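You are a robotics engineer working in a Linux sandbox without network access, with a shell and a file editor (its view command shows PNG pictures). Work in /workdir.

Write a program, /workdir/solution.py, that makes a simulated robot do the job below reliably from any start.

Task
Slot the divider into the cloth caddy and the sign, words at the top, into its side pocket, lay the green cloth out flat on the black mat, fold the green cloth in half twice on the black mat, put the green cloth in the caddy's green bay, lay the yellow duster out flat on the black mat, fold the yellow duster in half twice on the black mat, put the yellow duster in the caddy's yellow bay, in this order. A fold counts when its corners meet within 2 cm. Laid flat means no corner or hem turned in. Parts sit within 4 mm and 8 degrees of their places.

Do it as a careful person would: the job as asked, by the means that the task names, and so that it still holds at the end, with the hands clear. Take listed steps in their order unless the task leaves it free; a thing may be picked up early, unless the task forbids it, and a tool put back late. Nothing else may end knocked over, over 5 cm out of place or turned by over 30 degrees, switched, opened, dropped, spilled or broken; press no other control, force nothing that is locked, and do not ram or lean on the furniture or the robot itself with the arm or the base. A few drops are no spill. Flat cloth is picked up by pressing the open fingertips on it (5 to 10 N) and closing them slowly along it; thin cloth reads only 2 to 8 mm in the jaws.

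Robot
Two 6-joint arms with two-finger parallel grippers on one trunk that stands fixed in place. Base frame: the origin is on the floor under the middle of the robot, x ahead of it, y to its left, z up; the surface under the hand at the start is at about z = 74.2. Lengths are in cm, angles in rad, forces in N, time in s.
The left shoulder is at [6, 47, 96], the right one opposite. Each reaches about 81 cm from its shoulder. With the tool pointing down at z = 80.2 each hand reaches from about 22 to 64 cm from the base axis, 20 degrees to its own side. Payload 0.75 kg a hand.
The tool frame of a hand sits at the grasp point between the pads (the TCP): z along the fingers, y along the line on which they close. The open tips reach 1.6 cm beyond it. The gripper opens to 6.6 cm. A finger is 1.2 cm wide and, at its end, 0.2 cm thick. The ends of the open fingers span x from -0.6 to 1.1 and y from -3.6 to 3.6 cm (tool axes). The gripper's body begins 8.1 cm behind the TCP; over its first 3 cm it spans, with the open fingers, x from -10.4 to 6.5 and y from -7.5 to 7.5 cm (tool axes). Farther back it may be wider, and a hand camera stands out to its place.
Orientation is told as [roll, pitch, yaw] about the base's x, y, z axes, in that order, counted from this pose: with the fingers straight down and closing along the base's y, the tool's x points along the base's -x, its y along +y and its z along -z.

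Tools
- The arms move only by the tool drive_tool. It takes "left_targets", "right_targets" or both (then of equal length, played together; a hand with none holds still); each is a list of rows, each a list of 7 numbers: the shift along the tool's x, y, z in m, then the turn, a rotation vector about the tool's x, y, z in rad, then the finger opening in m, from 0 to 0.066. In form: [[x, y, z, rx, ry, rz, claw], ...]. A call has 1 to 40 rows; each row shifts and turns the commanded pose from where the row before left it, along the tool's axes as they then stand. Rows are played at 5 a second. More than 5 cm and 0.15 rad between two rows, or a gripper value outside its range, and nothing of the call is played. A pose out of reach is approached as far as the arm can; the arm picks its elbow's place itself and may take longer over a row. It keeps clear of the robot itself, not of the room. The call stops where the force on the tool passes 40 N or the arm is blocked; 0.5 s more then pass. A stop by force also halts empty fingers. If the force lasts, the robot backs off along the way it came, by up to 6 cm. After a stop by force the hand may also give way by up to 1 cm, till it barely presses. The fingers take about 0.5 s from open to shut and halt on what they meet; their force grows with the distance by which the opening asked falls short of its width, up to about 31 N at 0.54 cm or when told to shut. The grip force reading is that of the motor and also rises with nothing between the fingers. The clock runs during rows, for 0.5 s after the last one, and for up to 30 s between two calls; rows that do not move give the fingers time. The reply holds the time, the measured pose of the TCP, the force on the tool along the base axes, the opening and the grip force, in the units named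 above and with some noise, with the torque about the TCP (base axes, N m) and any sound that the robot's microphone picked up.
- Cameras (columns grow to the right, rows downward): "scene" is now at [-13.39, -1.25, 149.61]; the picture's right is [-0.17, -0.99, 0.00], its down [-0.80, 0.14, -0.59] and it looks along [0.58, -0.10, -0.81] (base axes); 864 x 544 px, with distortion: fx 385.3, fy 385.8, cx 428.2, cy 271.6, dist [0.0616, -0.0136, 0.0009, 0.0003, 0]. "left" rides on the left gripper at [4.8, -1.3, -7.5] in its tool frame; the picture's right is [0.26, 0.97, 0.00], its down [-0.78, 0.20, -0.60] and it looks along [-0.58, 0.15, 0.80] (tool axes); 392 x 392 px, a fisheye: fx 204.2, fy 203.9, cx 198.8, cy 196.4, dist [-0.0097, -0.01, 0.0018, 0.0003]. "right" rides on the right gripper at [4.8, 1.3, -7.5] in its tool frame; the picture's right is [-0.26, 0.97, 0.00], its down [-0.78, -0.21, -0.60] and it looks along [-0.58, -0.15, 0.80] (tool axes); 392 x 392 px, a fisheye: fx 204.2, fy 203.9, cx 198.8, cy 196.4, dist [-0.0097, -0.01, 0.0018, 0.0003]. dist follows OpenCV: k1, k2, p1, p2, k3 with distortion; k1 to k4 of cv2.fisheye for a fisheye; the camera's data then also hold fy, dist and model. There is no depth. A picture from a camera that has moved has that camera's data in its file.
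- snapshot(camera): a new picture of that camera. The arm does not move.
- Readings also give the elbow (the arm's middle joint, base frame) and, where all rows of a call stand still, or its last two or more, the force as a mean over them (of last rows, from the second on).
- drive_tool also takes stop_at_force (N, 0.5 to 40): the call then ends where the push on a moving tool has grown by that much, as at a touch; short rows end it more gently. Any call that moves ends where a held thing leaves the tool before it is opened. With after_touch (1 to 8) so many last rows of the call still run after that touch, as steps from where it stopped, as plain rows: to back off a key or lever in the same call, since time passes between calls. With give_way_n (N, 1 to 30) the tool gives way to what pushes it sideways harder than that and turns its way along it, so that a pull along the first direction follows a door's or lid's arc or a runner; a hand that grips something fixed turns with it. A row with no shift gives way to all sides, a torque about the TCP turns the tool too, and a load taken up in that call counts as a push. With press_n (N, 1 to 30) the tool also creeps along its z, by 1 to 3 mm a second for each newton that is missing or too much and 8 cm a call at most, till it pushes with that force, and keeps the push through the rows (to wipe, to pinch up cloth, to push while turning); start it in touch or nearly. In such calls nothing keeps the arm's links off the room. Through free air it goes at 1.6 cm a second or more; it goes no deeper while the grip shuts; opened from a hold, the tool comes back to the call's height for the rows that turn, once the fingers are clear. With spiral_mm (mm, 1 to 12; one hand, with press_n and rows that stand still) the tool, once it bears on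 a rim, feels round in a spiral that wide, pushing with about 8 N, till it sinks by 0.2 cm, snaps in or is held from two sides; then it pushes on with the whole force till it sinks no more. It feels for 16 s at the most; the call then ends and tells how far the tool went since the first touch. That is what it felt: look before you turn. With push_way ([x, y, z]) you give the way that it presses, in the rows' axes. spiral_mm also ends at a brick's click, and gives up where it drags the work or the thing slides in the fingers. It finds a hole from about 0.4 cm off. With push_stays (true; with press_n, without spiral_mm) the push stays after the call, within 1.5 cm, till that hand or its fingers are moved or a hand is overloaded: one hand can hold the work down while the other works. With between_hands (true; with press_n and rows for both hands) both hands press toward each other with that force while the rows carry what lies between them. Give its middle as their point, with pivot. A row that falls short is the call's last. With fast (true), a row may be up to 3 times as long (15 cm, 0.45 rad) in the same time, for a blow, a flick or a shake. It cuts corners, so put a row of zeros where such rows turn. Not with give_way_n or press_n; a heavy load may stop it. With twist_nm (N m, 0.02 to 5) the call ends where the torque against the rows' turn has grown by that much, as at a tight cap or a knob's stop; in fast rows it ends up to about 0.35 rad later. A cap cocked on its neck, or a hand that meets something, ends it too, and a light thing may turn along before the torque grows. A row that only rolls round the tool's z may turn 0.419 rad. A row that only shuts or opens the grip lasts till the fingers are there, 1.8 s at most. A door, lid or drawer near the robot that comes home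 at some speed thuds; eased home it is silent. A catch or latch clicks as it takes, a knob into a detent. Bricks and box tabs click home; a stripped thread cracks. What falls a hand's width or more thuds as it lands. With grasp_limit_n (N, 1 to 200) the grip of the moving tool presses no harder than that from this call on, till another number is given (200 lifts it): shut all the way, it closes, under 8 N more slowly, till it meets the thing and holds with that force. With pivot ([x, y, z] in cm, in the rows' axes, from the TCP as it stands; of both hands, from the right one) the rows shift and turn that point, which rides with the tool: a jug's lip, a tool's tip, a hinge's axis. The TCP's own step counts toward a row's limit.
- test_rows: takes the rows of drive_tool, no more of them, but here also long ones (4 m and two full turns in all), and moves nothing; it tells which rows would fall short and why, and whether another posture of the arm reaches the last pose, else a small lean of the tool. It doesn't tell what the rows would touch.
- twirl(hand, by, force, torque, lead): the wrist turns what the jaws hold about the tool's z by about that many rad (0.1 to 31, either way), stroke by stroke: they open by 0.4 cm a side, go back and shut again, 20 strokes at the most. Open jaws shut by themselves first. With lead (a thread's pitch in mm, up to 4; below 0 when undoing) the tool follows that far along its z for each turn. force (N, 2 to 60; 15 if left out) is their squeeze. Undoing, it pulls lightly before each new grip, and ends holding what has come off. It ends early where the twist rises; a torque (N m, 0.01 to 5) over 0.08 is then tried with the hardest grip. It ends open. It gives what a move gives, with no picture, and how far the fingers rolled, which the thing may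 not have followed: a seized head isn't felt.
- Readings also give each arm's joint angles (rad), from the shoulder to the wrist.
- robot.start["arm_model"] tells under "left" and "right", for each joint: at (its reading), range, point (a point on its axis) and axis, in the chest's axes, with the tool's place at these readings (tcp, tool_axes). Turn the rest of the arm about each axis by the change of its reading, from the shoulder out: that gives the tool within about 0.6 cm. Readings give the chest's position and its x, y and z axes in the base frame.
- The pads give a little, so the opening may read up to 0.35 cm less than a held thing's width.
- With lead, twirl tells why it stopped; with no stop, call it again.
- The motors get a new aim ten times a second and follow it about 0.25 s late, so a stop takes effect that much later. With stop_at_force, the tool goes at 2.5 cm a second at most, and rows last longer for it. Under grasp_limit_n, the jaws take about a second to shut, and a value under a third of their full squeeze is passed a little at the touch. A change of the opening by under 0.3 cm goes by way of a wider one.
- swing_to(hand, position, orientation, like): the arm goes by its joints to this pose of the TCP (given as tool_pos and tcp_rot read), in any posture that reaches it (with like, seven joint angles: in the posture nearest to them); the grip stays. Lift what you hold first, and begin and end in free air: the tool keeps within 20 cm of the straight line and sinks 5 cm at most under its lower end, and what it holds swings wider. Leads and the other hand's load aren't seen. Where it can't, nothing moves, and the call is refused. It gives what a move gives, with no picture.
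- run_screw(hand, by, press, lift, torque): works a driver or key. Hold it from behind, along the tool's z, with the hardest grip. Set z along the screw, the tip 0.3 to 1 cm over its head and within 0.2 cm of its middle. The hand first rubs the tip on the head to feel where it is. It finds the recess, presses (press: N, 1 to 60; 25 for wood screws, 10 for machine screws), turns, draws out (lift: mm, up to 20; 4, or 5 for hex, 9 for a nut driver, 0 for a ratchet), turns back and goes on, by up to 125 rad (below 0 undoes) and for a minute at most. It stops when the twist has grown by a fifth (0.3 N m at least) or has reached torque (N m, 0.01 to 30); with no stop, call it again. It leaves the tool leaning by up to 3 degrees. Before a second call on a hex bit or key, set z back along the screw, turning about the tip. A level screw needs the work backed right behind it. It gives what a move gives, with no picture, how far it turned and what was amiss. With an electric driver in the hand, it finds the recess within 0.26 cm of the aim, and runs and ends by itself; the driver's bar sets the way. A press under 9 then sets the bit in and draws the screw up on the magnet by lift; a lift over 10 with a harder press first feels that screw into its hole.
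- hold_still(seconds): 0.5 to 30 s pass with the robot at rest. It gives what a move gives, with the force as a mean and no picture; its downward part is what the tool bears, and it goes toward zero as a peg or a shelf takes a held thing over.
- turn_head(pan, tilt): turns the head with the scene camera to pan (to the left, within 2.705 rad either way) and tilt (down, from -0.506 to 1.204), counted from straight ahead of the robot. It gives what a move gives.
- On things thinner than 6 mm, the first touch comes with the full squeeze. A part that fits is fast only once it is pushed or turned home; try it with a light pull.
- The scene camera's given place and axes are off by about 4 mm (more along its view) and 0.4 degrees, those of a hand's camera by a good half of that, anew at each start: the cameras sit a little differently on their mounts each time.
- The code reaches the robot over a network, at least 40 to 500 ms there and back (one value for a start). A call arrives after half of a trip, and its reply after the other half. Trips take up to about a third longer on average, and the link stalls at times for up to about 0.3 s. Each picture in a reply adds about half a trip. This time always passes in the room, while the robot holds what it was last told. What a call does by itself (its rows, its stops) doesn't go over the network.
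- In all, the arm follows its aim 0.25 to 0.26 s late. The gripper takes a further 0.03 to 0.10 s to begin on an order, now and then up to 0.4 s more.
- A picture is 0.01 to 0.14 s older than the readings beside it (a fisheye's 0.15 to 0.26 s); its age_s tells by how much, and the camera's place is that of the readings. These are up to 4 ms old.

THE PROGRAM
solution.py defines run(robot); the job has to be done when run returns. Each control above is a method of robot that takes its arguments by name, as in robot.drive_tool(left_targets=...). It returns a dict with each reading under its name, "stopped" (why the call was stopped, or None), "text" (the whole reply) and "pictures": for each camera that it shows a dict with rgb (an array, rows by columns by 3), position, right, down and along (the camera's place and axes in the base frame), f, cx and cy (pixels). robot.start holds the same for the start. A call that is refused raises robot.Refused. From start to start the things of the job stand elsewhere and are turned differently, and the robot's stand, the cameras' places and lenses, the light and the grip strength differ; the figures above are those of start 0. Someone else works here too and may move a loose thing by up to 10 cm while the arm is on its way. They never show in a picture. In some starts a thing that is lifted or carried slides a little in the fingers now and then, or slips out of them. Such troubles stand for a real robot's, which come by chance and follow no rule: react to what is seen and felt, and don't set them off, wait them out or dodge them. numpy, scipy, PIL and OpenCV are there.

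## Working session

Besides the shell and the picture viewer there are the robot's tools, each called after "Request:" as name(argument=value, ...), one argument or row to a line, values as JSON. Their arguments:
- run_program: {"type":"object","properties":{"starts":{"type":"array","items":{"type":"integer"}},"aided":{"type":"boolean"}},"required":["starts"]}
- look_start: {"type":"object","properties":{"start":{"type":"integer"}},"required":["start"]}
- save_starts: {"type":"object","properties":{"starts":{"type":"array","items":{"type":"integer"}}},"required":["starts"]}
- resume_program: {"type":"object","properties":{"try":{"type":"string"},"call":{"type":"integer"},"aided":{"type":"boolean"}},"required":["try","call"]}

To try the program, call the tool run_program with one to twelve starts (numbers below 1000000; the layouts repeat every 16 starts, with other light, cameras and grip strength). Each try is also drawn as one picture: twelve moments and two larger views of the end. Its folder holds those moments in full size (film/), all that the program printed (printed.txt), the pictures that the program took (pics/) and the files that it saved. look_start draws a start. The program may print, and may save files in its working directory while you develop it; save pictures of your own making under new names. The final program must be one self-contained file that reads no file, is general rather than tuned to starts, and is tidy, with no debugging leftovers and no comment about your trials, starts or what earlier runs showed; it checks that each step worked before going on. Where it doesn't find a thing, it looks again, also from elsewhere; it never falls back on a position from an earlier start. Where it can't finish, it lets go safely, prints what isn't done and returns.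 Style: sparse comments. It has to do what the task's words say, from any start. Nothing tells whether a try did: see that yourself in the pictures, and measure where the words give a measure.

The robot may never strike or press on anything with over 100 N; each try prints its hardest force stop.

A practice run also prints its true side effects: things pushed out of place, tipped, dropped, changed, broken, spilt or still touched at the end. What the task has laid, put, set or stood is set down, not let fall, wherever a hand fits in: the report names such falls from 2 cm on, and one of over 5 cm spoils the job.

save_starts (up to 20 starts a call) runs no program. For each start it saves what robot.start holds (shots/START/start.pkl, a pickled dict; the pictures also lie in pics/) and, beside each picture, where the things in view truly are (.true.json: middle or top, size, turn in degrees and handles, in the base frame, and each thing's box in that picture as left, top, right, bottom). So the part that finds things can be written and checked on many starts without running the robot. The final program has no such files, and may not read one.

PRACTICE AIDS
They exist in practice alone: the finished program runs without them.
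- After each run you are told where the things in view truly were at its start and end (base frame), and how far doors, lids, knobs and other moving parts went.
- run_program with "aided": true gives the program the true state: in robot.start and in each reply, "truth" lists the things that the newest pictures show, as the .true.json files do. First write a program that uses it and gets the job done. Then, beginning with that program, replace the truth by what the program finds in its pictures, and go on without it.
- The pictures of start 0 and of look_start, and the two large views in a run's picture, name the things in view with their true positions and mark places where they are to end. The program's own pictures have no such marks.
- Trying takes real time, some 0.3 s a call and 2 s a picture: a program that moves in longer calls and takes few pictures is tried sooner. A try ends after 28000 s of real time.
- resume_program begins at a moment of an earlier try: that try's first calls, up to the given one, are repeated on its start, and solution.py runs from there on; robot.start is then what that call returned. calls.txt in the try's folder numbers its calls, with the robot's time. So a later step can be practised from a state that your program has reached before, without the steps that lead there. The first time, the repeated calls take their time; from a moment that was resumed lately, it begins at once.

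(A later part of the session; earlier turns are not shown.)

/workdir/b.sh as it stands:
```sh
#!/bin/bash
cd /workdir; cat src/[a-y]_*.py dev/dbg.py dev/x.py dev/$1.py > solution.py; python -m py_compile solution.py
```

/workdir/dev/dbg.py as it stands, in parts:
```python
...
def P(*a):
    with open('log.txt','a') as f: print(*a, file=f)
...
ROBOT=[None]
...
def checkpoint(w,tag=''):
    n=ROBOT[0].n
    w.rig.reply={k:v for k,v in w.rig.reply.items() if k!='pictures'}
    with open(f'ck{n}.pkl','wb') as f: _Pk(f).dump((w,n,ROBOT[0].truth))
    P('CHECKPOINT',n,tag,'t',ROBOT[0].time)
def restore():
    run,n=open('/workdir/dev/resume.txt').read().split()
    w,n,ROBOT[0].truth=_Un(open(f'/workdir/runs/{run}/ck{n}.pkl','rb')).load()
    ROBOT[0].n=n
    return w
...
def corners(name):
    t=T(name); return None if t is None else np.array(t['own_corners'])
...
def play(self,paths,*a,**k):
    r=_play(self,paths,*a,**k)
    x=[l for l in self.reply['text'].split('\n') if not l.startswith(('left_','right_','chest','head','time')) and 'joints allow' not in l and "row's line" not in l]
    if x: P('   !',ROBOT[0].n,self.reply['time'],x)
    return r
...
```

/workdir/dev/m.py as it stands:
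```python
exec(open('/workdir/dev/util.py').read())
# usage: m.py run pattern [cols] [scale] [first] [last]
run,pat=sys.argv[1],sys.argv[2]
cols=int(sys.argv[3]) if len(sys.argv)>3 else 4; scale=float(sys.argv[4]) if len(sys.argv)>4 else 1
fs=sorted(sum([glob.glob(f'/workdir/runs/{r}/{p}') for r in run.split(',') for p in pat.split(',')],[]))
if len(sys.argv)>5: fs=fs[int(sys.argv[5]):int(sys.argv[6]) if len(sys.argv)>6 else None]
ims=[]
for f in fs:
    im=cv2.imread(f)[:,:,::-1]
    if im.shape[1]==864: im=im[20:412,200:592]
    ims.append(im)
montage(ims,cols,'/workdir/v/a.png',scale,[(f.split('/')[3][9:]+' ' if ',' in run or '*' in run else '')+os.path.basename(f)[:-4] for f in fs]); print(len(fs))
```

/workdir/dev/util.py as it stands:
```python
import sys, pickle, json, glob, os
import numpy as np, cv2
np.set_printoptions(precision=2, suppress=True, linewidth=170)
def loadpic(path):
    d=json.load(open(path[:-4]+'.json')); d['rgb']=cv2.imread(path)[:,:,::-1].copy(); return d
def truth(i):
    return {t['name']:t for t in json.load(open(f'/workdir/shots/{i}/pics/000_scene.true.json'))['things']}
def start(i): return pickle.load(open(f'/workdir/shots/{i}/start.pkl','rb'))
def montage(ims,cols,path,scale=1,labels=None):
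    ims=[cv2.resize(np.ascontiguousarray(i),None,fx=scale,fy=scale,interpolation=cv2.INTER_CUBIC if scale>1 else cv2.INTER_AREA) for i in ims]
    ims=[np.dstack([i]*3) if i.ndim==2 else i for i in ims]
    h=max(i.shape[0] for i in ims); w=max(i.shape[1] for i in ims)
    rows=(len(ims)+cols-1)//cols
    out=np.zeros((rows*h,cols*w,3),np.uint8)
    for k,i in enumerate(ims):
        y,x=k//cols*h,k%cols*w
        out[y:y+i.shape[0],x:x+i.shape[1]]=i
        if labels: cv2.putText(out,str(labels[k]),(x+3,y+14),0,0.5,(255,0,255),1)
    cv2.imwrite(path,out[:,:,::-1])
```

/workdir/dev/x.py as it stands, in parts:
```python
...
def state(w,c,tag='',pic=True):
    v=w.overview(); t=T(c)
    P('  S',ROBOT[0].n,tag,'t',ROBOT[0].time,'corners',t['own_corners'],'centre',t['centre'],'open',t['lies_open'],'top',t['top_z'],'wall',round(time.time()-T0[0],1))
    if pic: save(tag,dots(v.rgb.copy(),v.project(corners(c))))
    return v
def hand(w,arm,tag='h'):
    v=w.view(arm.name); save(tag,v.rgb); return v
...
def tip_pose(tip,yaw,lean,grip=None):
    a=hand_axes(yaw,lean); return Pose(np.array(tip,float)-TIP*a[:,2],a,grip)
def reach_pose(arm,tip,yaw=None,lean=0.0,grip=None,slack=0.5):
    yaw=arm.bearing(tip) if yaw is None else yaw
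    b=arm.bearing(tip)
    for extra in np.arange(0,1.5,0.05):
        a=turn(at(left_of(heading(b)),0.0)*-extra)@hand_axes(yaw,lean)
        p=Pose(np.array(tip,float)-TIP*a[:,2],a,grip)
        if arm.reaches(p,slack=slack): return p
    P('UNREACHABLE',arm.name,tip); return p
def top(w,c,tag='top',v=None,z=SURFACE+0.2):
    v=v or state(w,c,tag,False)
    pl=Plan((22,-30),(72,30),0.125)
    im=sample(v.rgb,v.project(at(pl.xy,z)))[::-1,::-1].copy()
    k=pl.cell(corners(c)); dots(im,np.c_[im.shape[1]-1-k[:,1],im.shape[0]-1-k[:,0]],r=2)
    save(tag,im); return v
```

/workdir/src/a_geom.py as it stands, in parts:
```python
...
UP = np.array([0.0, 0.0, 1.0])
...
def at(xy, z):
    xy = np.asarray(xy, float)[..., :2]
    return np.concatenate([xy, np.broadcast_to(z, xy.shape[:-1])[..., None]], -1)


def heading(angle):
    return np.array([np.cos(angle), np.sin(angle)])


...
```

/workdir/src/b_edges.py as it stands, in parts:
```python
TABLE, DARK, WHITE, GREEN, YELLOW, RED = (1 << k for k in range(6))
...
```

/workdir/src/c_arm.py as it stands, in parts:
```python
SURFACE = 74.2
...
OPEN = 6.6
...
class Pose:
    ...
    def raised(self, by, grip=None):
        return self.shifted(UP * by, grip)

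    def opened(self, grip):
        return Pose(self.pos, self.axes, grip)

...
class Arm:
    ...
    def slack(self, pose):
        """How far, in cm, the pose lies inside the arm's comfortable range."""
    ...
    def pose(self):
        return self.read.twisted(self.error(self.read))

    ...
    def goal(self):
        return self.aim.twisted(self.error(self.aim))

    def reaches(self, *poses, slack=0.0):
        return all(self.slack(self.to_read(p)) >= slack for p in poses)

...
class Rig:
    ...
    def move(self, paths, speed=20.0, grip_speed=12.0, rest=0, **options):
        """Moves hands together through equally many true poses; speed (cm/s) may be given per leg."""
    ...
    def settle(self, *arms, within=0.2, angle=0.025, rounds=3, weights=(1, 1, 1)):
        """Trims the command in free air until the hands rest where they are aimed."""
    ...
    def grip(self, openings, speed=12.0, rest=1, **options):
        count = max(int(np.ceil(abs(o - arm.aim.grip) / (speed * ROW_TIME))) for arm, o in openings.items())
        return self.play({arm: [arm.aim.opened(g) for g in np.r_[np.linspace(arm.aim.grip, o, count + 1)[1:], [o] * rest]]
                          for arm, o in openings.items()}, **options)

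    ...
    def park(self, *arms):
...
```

Request:
resume_program(
  try="011_start0",
  call=99,
  aided=true,
)

```text
start 0: the program ran to its end; ended at 147 s after 13 calls; force stops 0; side effects: wipes yellow is still touched; picture: runs/012_start0/film.png
truly, at the start (base frame, cm): red divider middle [49.1, -4.4, 76.7], turned -99.0 degrees; white sign middle [39.9, -11.1, 77.7], turned -113.0 degrees; green cloth middle [36.3, 24.5, 76.8], its own corners [[39.5, 33.0, 74.5], [32.6, 26.1, 74.3], [31.8, 15.7, 74.4], [36.8, 34.6, 78.0]], 19% lying open; black mat top [47.7, -6.5, 74.2], turned -90.0 degrees; caddy's green bay top [38.4, -36.0, 74.4], turned -90.0 degrees; yellow duster middle [56.7, 24.0, 75.5], its own corners [[58.2, 31.0, 74.1], [60.7, 19.9, 74.1], [59.5, 19.0, 77.2], [52.8, 35.1, 74.2]], 31% lying open; caddy's yellow bay top [57.6, -36.0, 74.4], turned -90.0 degrees; cloth caddy middle [48.0, -37.0, 76.0], turned -90.0 degrees
truly, at the end (base frame, cm): red divider middle [48.1, -35.9, 76.9], turned -90.0 degrees; white sign middle [48.1, -46.4, 77.9], turned -180.0 degrees; green cloth middle [36.3, 24.5, 76.8], its own corners [[39.5, 33.0, 74.5], [32.6, 26.1, 74.3], [31.8, 15.7, 74.4], [36.8, 34.6, 78.0]], 19% lying open; black mat top [47.7, -6.5, 74.2], turned -90.0 degrees; caddy's green bay top [38.4, -36.0, 74.4], turned -90.0 degrees; yellow duster middle [39.3, -2.7, 76.2], its own corners [[38.9, 2.2, 74.3], [44.9, 3.1, 74.3], [35.2, -2.2, 74.3], [36.3, -13.0, 75.6]], 35% lying open; caddy's yellow bay top [57.6, -36.0, 74.4], turned -90.0 degrees; cloth caddy middle [48.0, -37.0, 76.0], turned -90.0 degrees
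```

```bash
cd /workdir; cat runs/012_start0/log.txt; python dev/m.py 012_start0 'd*.png' 3 1.2
```

```text
  S 101 a t 130.1 corners [[39.8, -11.3, 85.4], [43.3, -10.6, 77.9], [35.4, -8.6, 88.3], [35.8, -10.0, 104.6]] centre [39.1, -10.6, 94.0] open 0.13 top 109.4 wall 59.0
  S 103 b t 132.4 corners [[39.7, -6.7, 74.3], [43.5, -11.6, 74.3], [34.2, -2.8, 74.3], [36.4, 0.4, 87.2]] centre [40.8, -3.2, 79.5] open 0.23 top 92.2 wall 65.9
  S 105 c t 134.6 corners [[39.2, -4.5, 75.4], [44.5, -10.3, 74.3], [33.9, -1.8, 74.3], [36.0, 15.0, 75.9]] centre [40.7, 1.7, 76.0] open 0.39 top 81.2 wall 73.7
CHECKPOINT 108 laid t 141.0
  S 110 a t 143.3 corners [[39.2, 4.2, 87.1], [44.5, 6.2, 79.5], [35.8, 5.3, 89.9], [35.7, 5.7, 106.4]] centre [39.2, 4.7, 95.7] open 0.17 top 111.1 wall 96.3
  S 112 c t 147.1 corners [[38.9, 2.2, 74.3], [44.9, 3.2, 74.3], [35.2, -2.2, 74.3], [36.3, -12.9, 75.6]] centre [39.3, -2.7, 76.2] open 0.35 top 80.3 wall 106.7
6
```

View /workdir/v/a.png

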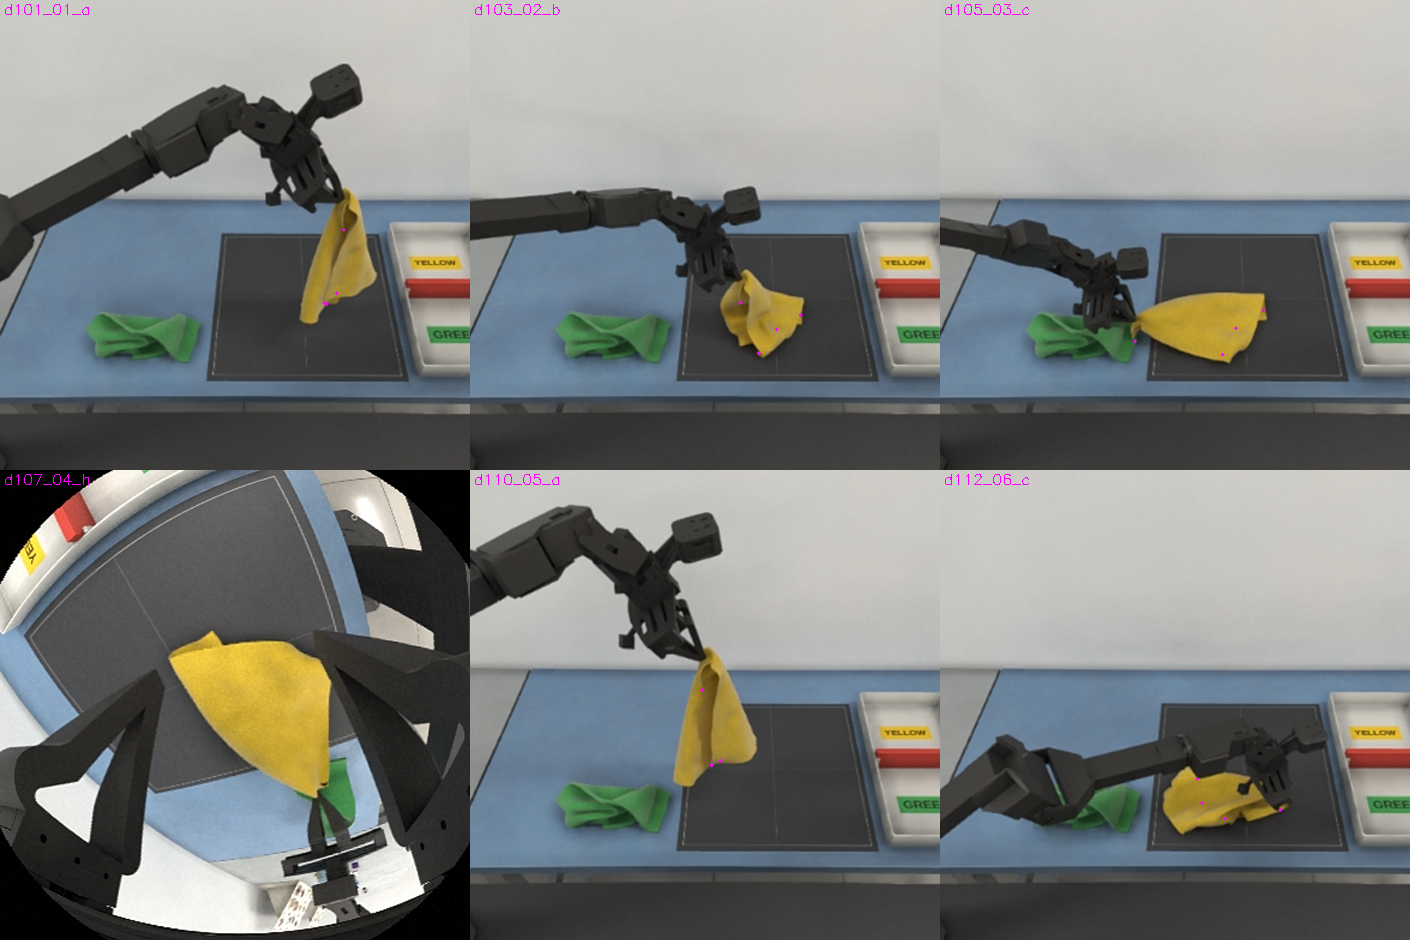

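```bash
cd /workdir; for m in mujoco numba torch sklearn skimage; do python -c "import $m; print('$m', getattr($m,'__version__','?'))" 2>&1 | tail -1; done; python --version; python -c "import numpy,scipy,cv2;print(numpy.__version__,scipy.__version__,cv2.__version__)"
```

```text
mujoco 3.10.0
ModuleNotFoundError: No module named 'numba'
ModuleNotFoundError: No module named 'torch'
ModuleNotFoundError: No module named 'sklearn'
ModuleNotFoundError: No module named 'skimage'
Python 3.13.15
2.3.5 1.16.1 4.12.0
```

```bash
cd /workdir; echo "012_start0 108" > dev/resume.txt; cat >> dev/x.py <<'E'
def pinch2(w,specs,opening=6.6,force=6,rows=12,tag='p',show=False):
    """specs: arm -> (xy,yaw,lean)"""
    rig=w.rig
    ps={a:tip_pose(at(xy,SURFACE),yaw,lean,opening) for a,(xy,yaw,lean) in specs.items()}
    for a,p in ps.items():
        if not a.reaches(p): P('UNREACH',a.name,a.slack(p))
    rig.move({a:[p.raised(7),p.raised(1.2)] for a,p in ps.items()}); rig.settle(*ps,within=0.25,rounds=2)
    rig.move({a:p.raised(-0.3) for a,p in ps.items()},3)
    if show:
        for a in ps: hand(w,a,tag+'0')
    rig.play({a:[a.aim]*3+[a.aim.opened(g) for g in np.r_[np.linspace(opening,0,rows)[1:],0]] for a in ps},press_way=-UP if len(ps)==1 else None,press_n=force)
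    for a in ps: P('pinched',a.name,a.pose.tip,ps[a].tip,a.force,a.width,ROBOT[0].time)
    if show:
        for a in ps: hand(w,a,tag+'1')
def two(rig,mid,span,yl,yr,lean=0.3,ang=np.pi/2):
    d=at(heading(ang),0.)*span/2
    return {rig.left:reach_pose(rig.left,np.array(mid)+d,yl,lean),rig.right:reach_pose(rig.right,np.array(mid)-d,yr,lean)}
def path2(rig,items,**k):
    ps=[two(rig,*i) for i in items]
    return rig.move({a:[p[a] for p in ps] for a in rig.arms},**k)
E
cat > dev/p_x.py <<'E'
@guarded
def run(robot):
    w=restore(); rig=w.rig; l=rig.left; r=rig.right; S=SURFACE
    pinch2(w,{r:([43.5,-8.5],1.3,0.1)},opening=5,show=True)
    rig.move({r:r.goal.raised(5)},8); P(r.width)
    path2(rig,[([40,0,S+14],22,-1.4,1.4),([42,0,S+28],24,-1.4,1.4)],speed=15,rest=2); state(w,YELLOW,'a')
    path2(rig,[([42,0,S+28],27,-1.4,1.4)],speed=5,rest=2); state(w,YELLOW,'b'); P(l.force,r.force,l.pose.tip,r.pose.tip)
    checkpoint(w,'diag')
    path2(rig,[([42,0,S+28],30,-1.4,1.4)],speed=5,rest=2); state(w,YELLOW,'c'); P(l.force,r.force,l.pose.tip,r.pose.tip)
    hand(w,l); hand(w,r)
    checkpoint(w,'diag')
    path2(rig,[([54,0,S+20],29,-1.2,1.2),([46,0,S+9],29,-1.2,1.2),([34,0,S+3],29,-1.2,1.2)],speed=15,rest=2); state(w,YELLOW,'c')
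    checkpoint(w,'laid')
E
./b.sh p_x
```

```text
(no output)
```

Request:
resume_program(
  try="012_start0",
  call=108,
  aided=true,
)

```text
start 0: the program ran to its end; ended at 168 s after 17 calls; force stops 0; side effects: wipes yellow is still touched; picture: runs/013_start0/film.png
truly, at the start (base frame, cm): red divider middle [49.1, -4.4, 76.7], turned -99.0 degrees; white sign middle [39.9, -11.1, 77.7], turned -113.0 degrees; green cloth middle [36.3, 24.5, 76.8], its own corners [[39.5, 33.0, 74.5], [32.6, 26.1, 74.3], [31.8, 15.7, 74.4], [36.8, 34.6, 78.0]], 19% lying open; black mat top [47.7, -6.5, 74.2], turned -90.0 degrees; caddy's green bay top [38.4, -36.0, 74.4], turned -90.0 degrees; yellow duster middle [56.7, 24.0, 75.5], its own corners [[58.2, 31.0, 74.1], [60.7, 19.9, 74.1], [59.5, 19.0, 77.2], [52.8, 35.1, 74.2]], 31% lying open; caddy's yellow bay top [57.6, -36.0, 74.4], turned -90.0 degrees; cloth caddy middle [48.0, -37.0, 76.0], turned -90.0 degrees
truly, at the end (base frame, cm): red divider middle [48.1, -35.9, 76.9], turned -90.0 degrees; white sign middle [48.1, -46.4, 77.9], turned -180.0 degrees; green cloth middle [36.3, 24.5, 76.8], its own corners [[39.5, 33.0, 74.5], [32.6, 26.1, 74.3], [31.8, 15.7, 74.4], [36.8, 34.6, 78.0]], 19% lying open; black mat top [47.7, -6.5, 74.2], turned -90.0 degrees; caddy's green bay top [38.4, -36.0, 74.4], turned -90.0 degrees; yellow duster middle [38.1, -0.3, 75.4], its own corners [[53.2, 0.4, 74.3], [34.2, -16.2, 74.6], [45.5, -2.9, 74.3], [34.7, 14.5, 74.2]], 50% lying open; caddy's yellow bay top [57.6, -36.0, 74.4], turned -90.0 degrees; cloth caddy middle [48.0, -37.0, 76.0], turned -90.0 degrees
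```

```bash
cd /workdir; cat runs/013_start0/log.txt; python dev/m.py 013_start0 'd*.png' 4 1
```

```text
pinched right [43.5  -8.23 74.68] [43.5 -8.5 74.2] [-1.67 -1.96  8.37] 0.42 156.0
0.36
  S 117 a t 160.2 corners [[39.1, 3.6, 81.2], [42.5, -13.8, 99.4], [39.8, -6.7, 90.1], [39.6, 14.1, 99.1]] centre [42.0, -0.8, 96.3] open 0.21 top 103.6 wall 114.9
  S 119 b t 161.8 corners [[41.4, 3.0, 81.5], [42.4, -14.9, 99.6], [40.3, -5.8, 91.1], [40.0, 15.1, 98.9]] centre [42.1, -0.8, 97.1] open 0.19 top 103.6 wall 120.3
[ 6.54 -6.23  1.75] [6.35 6.06 1.52] [ 42.14  13.49 102.1 ] [ 41.98 -13.41 101.31]
CHECKPOINT 119 diag t 161.8
  S 121 c t 163.3 corners [[40.4, 2.5, 82.1], [42.2, -16.1, 99.4], [40.0, -2.0, 89.1], [40.5, 16.8, 98.7]] centre [41.2, 0.2, 97.1] open 0.19 top 103.4 wall 125.1
[ 6.14 -6.05  1.95] [6.4  5.58 1.72] [ 42.17  15.04 102.13] [ 41.95 -14.9  101.31]
CHECKPOINT 123 diag t 163.3
  S 125 c t 167.6 corners [[53.2, 0.4, 74.3], [34.2, -16.2, 74.6], [45.5, -2.9, 74.3], [34.7, 14.5, 74.2]] centre [38.1, -0.4, 75.4] open 0.5 top 78.9 wall 144.6
CHECKPOINT 125 laid t 167.6
8
```

View /workdir/v/a.png

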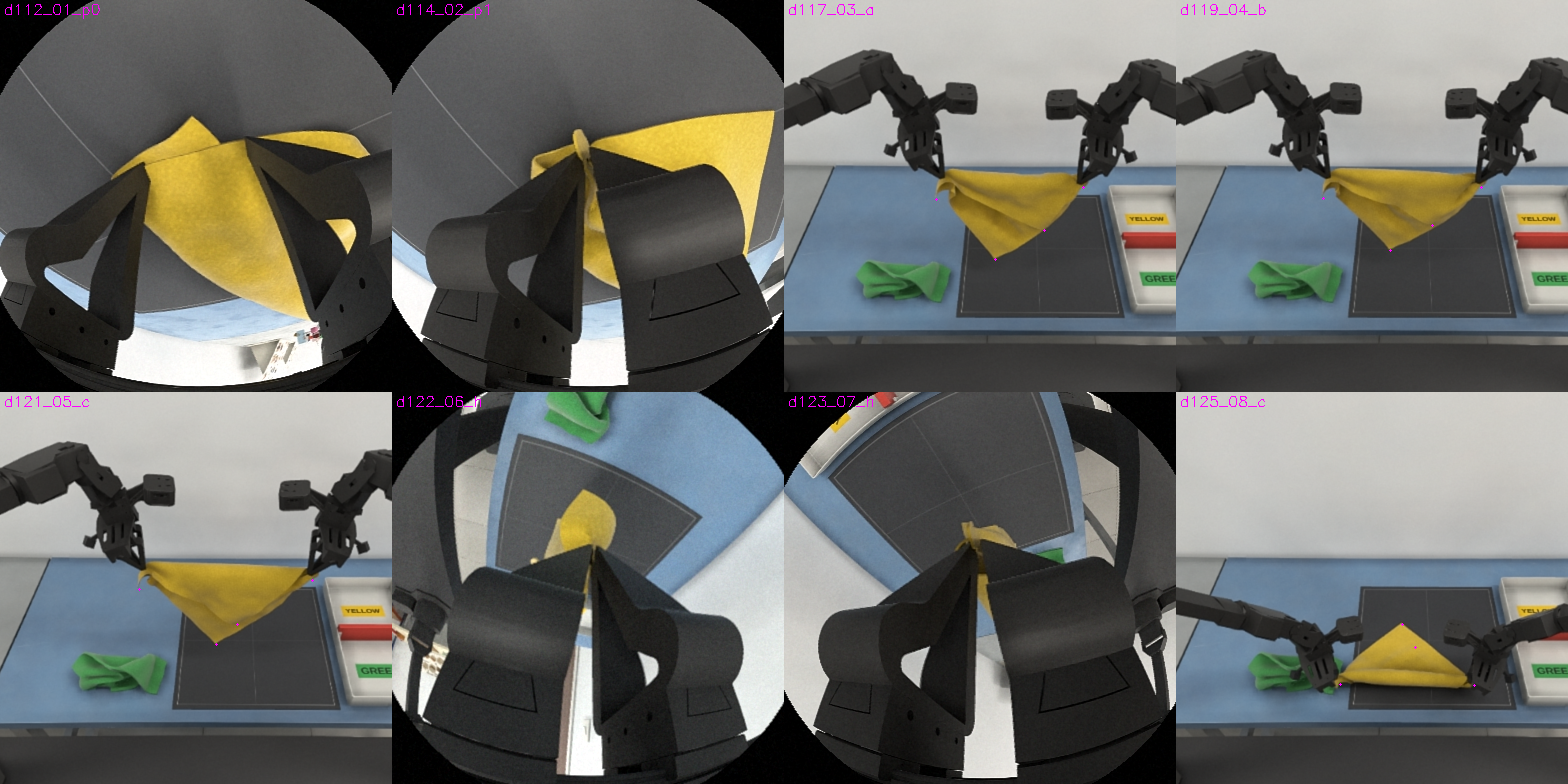

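```bash
cd /workdir; echo "013_start0 125" > dev/resume.txt; cat >> dev/x.py <<'E'
def release(w,arms,opening=5,press=None,up=6,speed=3):
    rig=w.rig
    if press:
        rig.play({a:[a.aim]*2+[a.aim.opened(g) for g in np.linspace(0,opening,9)] for a in arms},press_n=press,press_way=-UP if len(arms)==1 else None)
    else: rig.grip({a:opening for a in arms},speed)
    rig.move({a:a.goal.raised(up) for a in arms},8)
E
cat > dev/p_x.py <<'E'
@guarded
def run(robot):
    w=restore(); rig=w.rig; l=rig.left; r=rig.right; S=SURFACE
    path2(rig,[([30,0,S+1.5],30,-1.2,1.2)],speed=10)
    release(w,[r]); state(w,YELLOW,'a')
    c=corners(YELLOW)[0]
    pinch2(w,{r:(c[:2]-[2.5,0],0.0,0.3)},opening=5,show=True)
    rig.move({r:r.goal.raised(5)},8); P(r.width)
    path2(rig,[([36,4,S+16],19,-1.4,1.4,0.3,2.2),([42,0,S+30],20,-1.4,1.8)],speed=15,rest=2); state(w,YELLOW,'a')
    for s in (22,24):
        path2(rig,[([42,0,S+30],s,-1.4,1.8)],speed=5,rest=2); state(w,YELLOW,'b'); P(l.force,r.force,l.pose.tip,r.pose.tip)
    checkpoint(w,'adj')
    path2(rig,[([56,0,S+28],24,-1.0,1.4),([56,0,S+22],24,-1.0,1.4),([46,0,S+9],24,-1.0,1.4),([34,0,S+2],24,-1.0,1.4),([32,0,S+0.5],24,-1.0,1.4)],speed=15,rest=2); state(w,YELLOW,'c')
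    release(w,[l,r]); rig.park(); top(w,YELLOW)
    checkpoint(w,'laid')
E
./b.sh p_x
```

```text
(no output)
```

Request:
resume_program(
  try="013_start0",
  call=125,
  aided=true,
)

```text
start 0: the program ran to its end; ended at 205 s after 22 calls; force stops 0; side effects: none; picture: runs/014_start0/film.png
truly, at the start (base frame, cm): red divider middle [49.1, -4.4, 76.7], turned -99.0 degrees; white sign middle [39.9, -11.1, 77.7], turned -113.0 degrees; green cloth middle [36.3, 24.5, 76.8], its own corners [[39.5, 33.0, 74.5], [32.6, 26.1, 74.3], [31.8, 15.7, 74.4], [36.8, 34.6, 78.0]], 19% lying open; black mat top [47.7, -6.5, 74.2], turned -90.0 degrees; caddy's green bay top [38.4, -36.0, 74.4], turned -90.0 degrees; yellow duster middle [56.7, 24.0, 75.5], its own corners [[58.2, 31.0, 74.1], [60.7, 19.9, 74.1], [59.5, 19.0, 77.2], [52.8, 35.1, 74.2]], 31% lying open; caddy's yellow bay top [57.6, -36.0, 74.4], turned -90.0 degrees; cloth caddy middle [48.0, -37.0, 76.0], turned -90.0 degrees
truly, at the end (base frame, cm): red divider middle [48.1, -35.9, 76.9], turned -90.0 degrees; white sign middle [48.1, -46.4, 77.9], turned -180.0 degrees; green cloth middle [36.3, 24.5, 76.8], its own corners [[39.5, 33.0, 74.5], [32.6, 26.1, 74.3], [31.7, 15.7, 74.4], [36.9, 34.6, 78.0]], 19% lying open; black mat top [47.7, -6.5, 74.2], turned -90.0 degrees; caddy's green bay top [38.4, -36.0, 74.4], turned -90.0 degrees; yellow duster middle [39.0, -0.6, 74.6], its own corners [[33.8, -11.6, 78.3], [49.8, -13.3, 74.9], [51.2, 13.6, 74.2], [35.9, 11.3, 74.5]], 75% lying open; caddy's yellow bay top [57.6, -36.0, 74.4], turned -90.0 degrees; cloth caddy middle [48.0, -37.0, 76.0], turned -90.0 degrees
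```

```bash
cd /workdir; cat runs/014_start0/log.txt; python dev/m.py 014_start0 'd*.png' 4 1
```

```text
UNREACHABLE left [30.  15.  75.7]
   ! 126 168.8 ["left hand out of reach, approached as far as the arm can: row 2 (row 2: the arm can't take that pose from this posture; short by 0.3 cm and 0.017 rad)"]
  S 129 a t 173.2 corners [[52.6, 0.4, 74.3], [33.5, -17.0, 74.3], [45.1, -3.2, 74.3], [34.8, 14.4, 74.5]] centre [37.1, -0.1, 74.9] open 0.56 top 78.6 wall 128.4
UNREACH right -2.5174370132474055
   ! 130 176.2 ['right hand out of reach, approached as far as the arm can: row 10 (row 10: joint 2 at its end (1 is at the shoulder); short by 2.3 cm and 0.105 rad)']
   ! 131 179.6 ['right hand out of reach, approached as far as the arm can: row 14 (row 14: joint 2 at its end (1 is at the shoulder); short by 0.7 cm and 0.017 rad)']
   ! 133 182.5 ['right hand out of reach, approached as far as the arm can: row 6 (row 6: joint 2 at its end (1 is at the shoulder); short by 0.0 cm and 0.0 rad)']
pinched right [50.33  0.67 74.74] [50.1  0.4 74.2] [ 0.58 -0.32  7.46] 3.42 182.5
0.2
  S 137 a t 188.6 corners [[40.9, -7.2, 103.7], [43.4, -11.6, 82.4], [45.8, 9.1, 84.5], [40.2, 10.4, 101.1]] centre [41.2, -0.2, 95.2] open 0.1 top 106.1 wall 192.3
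  S 139 b t 190.1 corners [[40.5, -7.4, 103.6], [42.5, -11.5, 82.3], [44.4, 9.1, 84.2], [39.7, 10.5, 100.9]] centre [40.6, -0.2, 95.1] open 0.09 top 106.0 wall 196.3
[  6.6  -12.17   2.18] [ 7.9  12.29  2.81] [ 41.12  10.38 104.62] [ 41.04  -9.49 103.09]
  S 141 b t 191.7 corners [[40.0, -7.6, 103.7], [42.4, -11.5, 82.4], [43.7, 9.5, 84.2], [39.1, 10.6, 101.0]] centre [40.2, -0.2, 95.2] open 0.09 top 106.0 wall 200.0
[  6.75 -16.67   1.81] [ 6.85 15.38  2.44] [ 40.51  10.56 104.64] [ 40.53  -9.67 103.22]
CHECKPOINT 141 adj t 191.7
UNREACHABLE left [32.  12.  74.7]
   ! 142 196.5 ["left hand out of reach, approached as far as the arm can: row 20 (row 20: the arm can't take that pose from this posture; short by 0.4 cm and 0.035 rad)"]
  S 143 c t 196.5 corners [[32.9, -8.5, 76.7], [50.6, -13.0, 74.8], [51.0, 13.9, 74.3], [33.6, 8.8, 74.3]] centre [39.3, -0.7, 74.9] open 0.71 top 78.3 wall 220.2
   ! 144 199.8 ["left hand out of reach, approached as far as the arm can: row 1 (row 1: the arm can't take that pose from this posture; short by 0.5 cm and 0.017 rad)", "right hand out of reach, approached as far as the arm can: row 1 (row 1: the arm can't take that pose from this posture; short by 0.0 cm and 0.052 rad)"]
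  S 147 top t 205.2 corners [[33.8, -11.6, 78.3], [49.8, -13.3, 74.9], [51.2, 13.6, 74.2], [35.9, 11.3, 74.5]] centre [39.0, -0.6, 74.6] open 0.75 top 78.3 wall 243.5
CHECKPOINT 147 laid t 205.2
8
```

View /workdir/v/a.png

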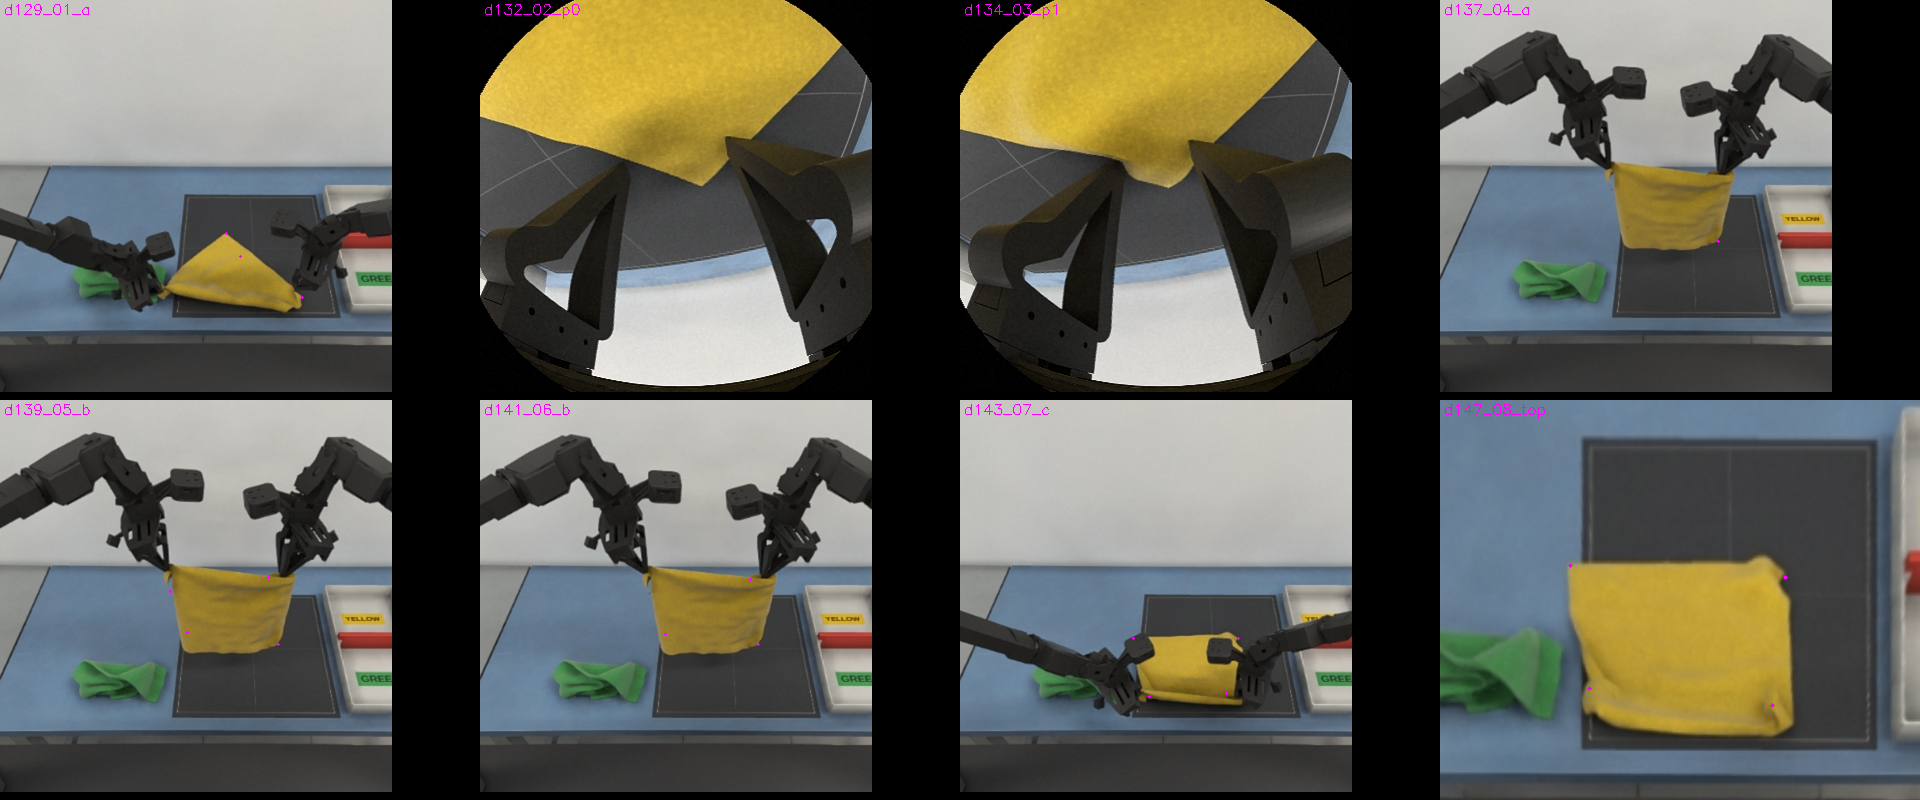

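```bash
cd /workdir; echo "014_start0 147" > dev/resume.txt; python - <<'E'
s=open('/workdir/dev/x.py').read()
s=s.replace("for extra in np.arange(0,1.5,0.05):","for extra in sorted(np.arange(-0.6,1.5,0.05),key=abs):")
open('/workdir/dev/x.py','w').write(s)
E
cat > dev/p_x.py <<'E'
@guarded
def run(robot):
    w=restore(); rig=w.rig; l=rig.left; r=rig.right; S=SURFACE; H=np.pi/2
    rig.move({l:reach_pose(l,[36,17,S+12],-H,0.1,OPEN),r:reach_pose(r,[36,-17,S+12],H,0.1,OPEN)},rest=1); hand(w,l); hand(w,r)
    pinch2(w,{l:([50.4,11.5],-H,0.1),r:([50.0,-10.5],H,0.1)},opening=4.5,show=True)
    path2(rig,[([50,0.5,S+5],22,-H,H,0.1)],speed=8,rest=1); P(l.width,r.width); hand(w,l); hand(w,r)
    path2(rig,[([42,0,S+22],22,-H,H,0.1),([36,0,S+32],22,-H,H,0.1)],speed=15,rest=2); state(w,YELLOW,'a');P(l.force,r.force,l.pose.tip,r.pose.tip)
    path2(rig,[([30,0,S+30],22,-H,H,0.1),([31,0,S+22],22,-H,H,0.1),([40,0,S+10],22,-H,H,0.1),([50,0,S+4],22,-H,H,0.1),([57,0,S+2],22,-H,H,0.1),([58,0,S+0.3],22,-H,H,0.1)],speed=15,rest=1); state(w,YELLOW,'c')
    release(w,[l,r]); hand(w,l); hand(w,r); rig.park(); top(w,YELLOW)
    checkpoint(w,'laid')
E
./b.sh p_x
```

```text
(no output)
```

Request:
resume_program(
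  try="014_start0",
  call=147,
  aided=true,
)

```text
start 0: the program ran to its end; ended at 249 s after 25 calls; force stops 0; side effects: none; picture: runs/015_start0/film.png
truly, at the start (base frame, cm): red divider middle [49.1, -4.4, 76.7], turned -99.0 degrees; white sign middle [39.9, -11.1, 77.7], turned -113.0 degrees; green cloth middle [36.3, 24.5, 76.8], its own corners [[39.5, 33.0, 74.5], [32.6, 26.1, 74.3], [31.8, 15.7, 74.4], [36.8, 34.6, 78.0]], 19% lying open; black mat top [47.7, -6.5, 74.2], turned -90.0 degrees; caddy's green bay top [38.4, -36.0, 74.4], turned -90.0 degrees; yellow duster middle [56.7, 24.0, 75.5], its own corners [[58.2, 31.0, 74.1], [60.7, 19.9, 74.1], [59.5, 19.0, 77.2], [52.8, 35.1, 74.2]], 31% lying open; caddy's yellow bay top [57.6, -36.0, 74.4], turned -90.0 degrees; cloth caddy middle [48.0, -37.0, 76.0], turned -90.0 degrees
truly, at the end (base frame, cm): red divider middle [48.1, -35.9, 76.9], turned -90.0 degrees; white sign middle [48.1, -46.4, 77.9], turned -180.0 degrees; green cloth middle [36.3, 24.5, 76.8], its own corners [[39.5, 33.0, 74.5], [32.6, 26.1, 74.3], [31.7, 15.7, 74.4], [36.9, 34.6, 78.0]], 19% lying open; black mat top [47.7, -6.5, 74.2], turned -90.0 degrees; caddy's green bay top [38.4, -36.0, 74.4], turned -90.0 degrees; yellow duster middle [45.5, 0.1, 74.4], its own corners [[31.6, -13.3, 74.4], [57.7, -12.4, 74.4], [58.6, 13.3, 74.5], [32.9, 14.3, 74.5]], 95% lying open; caddy's yellow bay top [57.6, -36.0, 74.4], turned -90.0 degrees; cloth caddy middle [48.0, -37.0, 76.0], turned -90.0 degrees
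```

```bash
cd /workdir; cat runs/015_start0/log.txt; python dev/m.py 015_start0 'd*.png' 4 1
```

```text
pinched left [50.99 11.41 74.28] [50.4 11.5 74.2] [-3.5   3.33  8.07] 0.25 228.5
pinched right [ 49.97 -10.48  74.41] [ 50.  -10.5  74.2] [-6.31 -4.59  8.39] 0.17 228.5
0.25 0.17
  S 164 a t 233.7 corners [[35.9, -13.7, 80.3], [36.0, -11.8, 106.1], [35.6, 12.9, 105.0], [33.8, 12.5, 80.5]] centre [35.1, 0.0, 93.3] open 0.16 top 107.2 wall 212.2
[ 0.53  0.18 -3.24] [-0.26 -0.83 -2.89] [ 35.64  10.99 105.11] [ 36.16 -11.6  106.23]
  S 166 c t 238.6 corners [[31.6, -13.3, 74.3], [57.6, -11.9, 74.4], [57.8, 12.3, 74.5], [32.9, 14.3, 74.6]] centre [45.6, 0.1, 74.4] open 0.93 top 76.2 wall 225.2
  S 172 top t 248.8 corners [[31.6, -13.3, 74.4], [57.7, -12.4, 74.4], [58.6, 13.3, 74.5], [32.9, 14.3, 74.5]] centre [45.5, 0.1, 74.4] open 0.95 top 76.2 wall 242.7
CHECKPOINT 172 laid t 248.8
13
```

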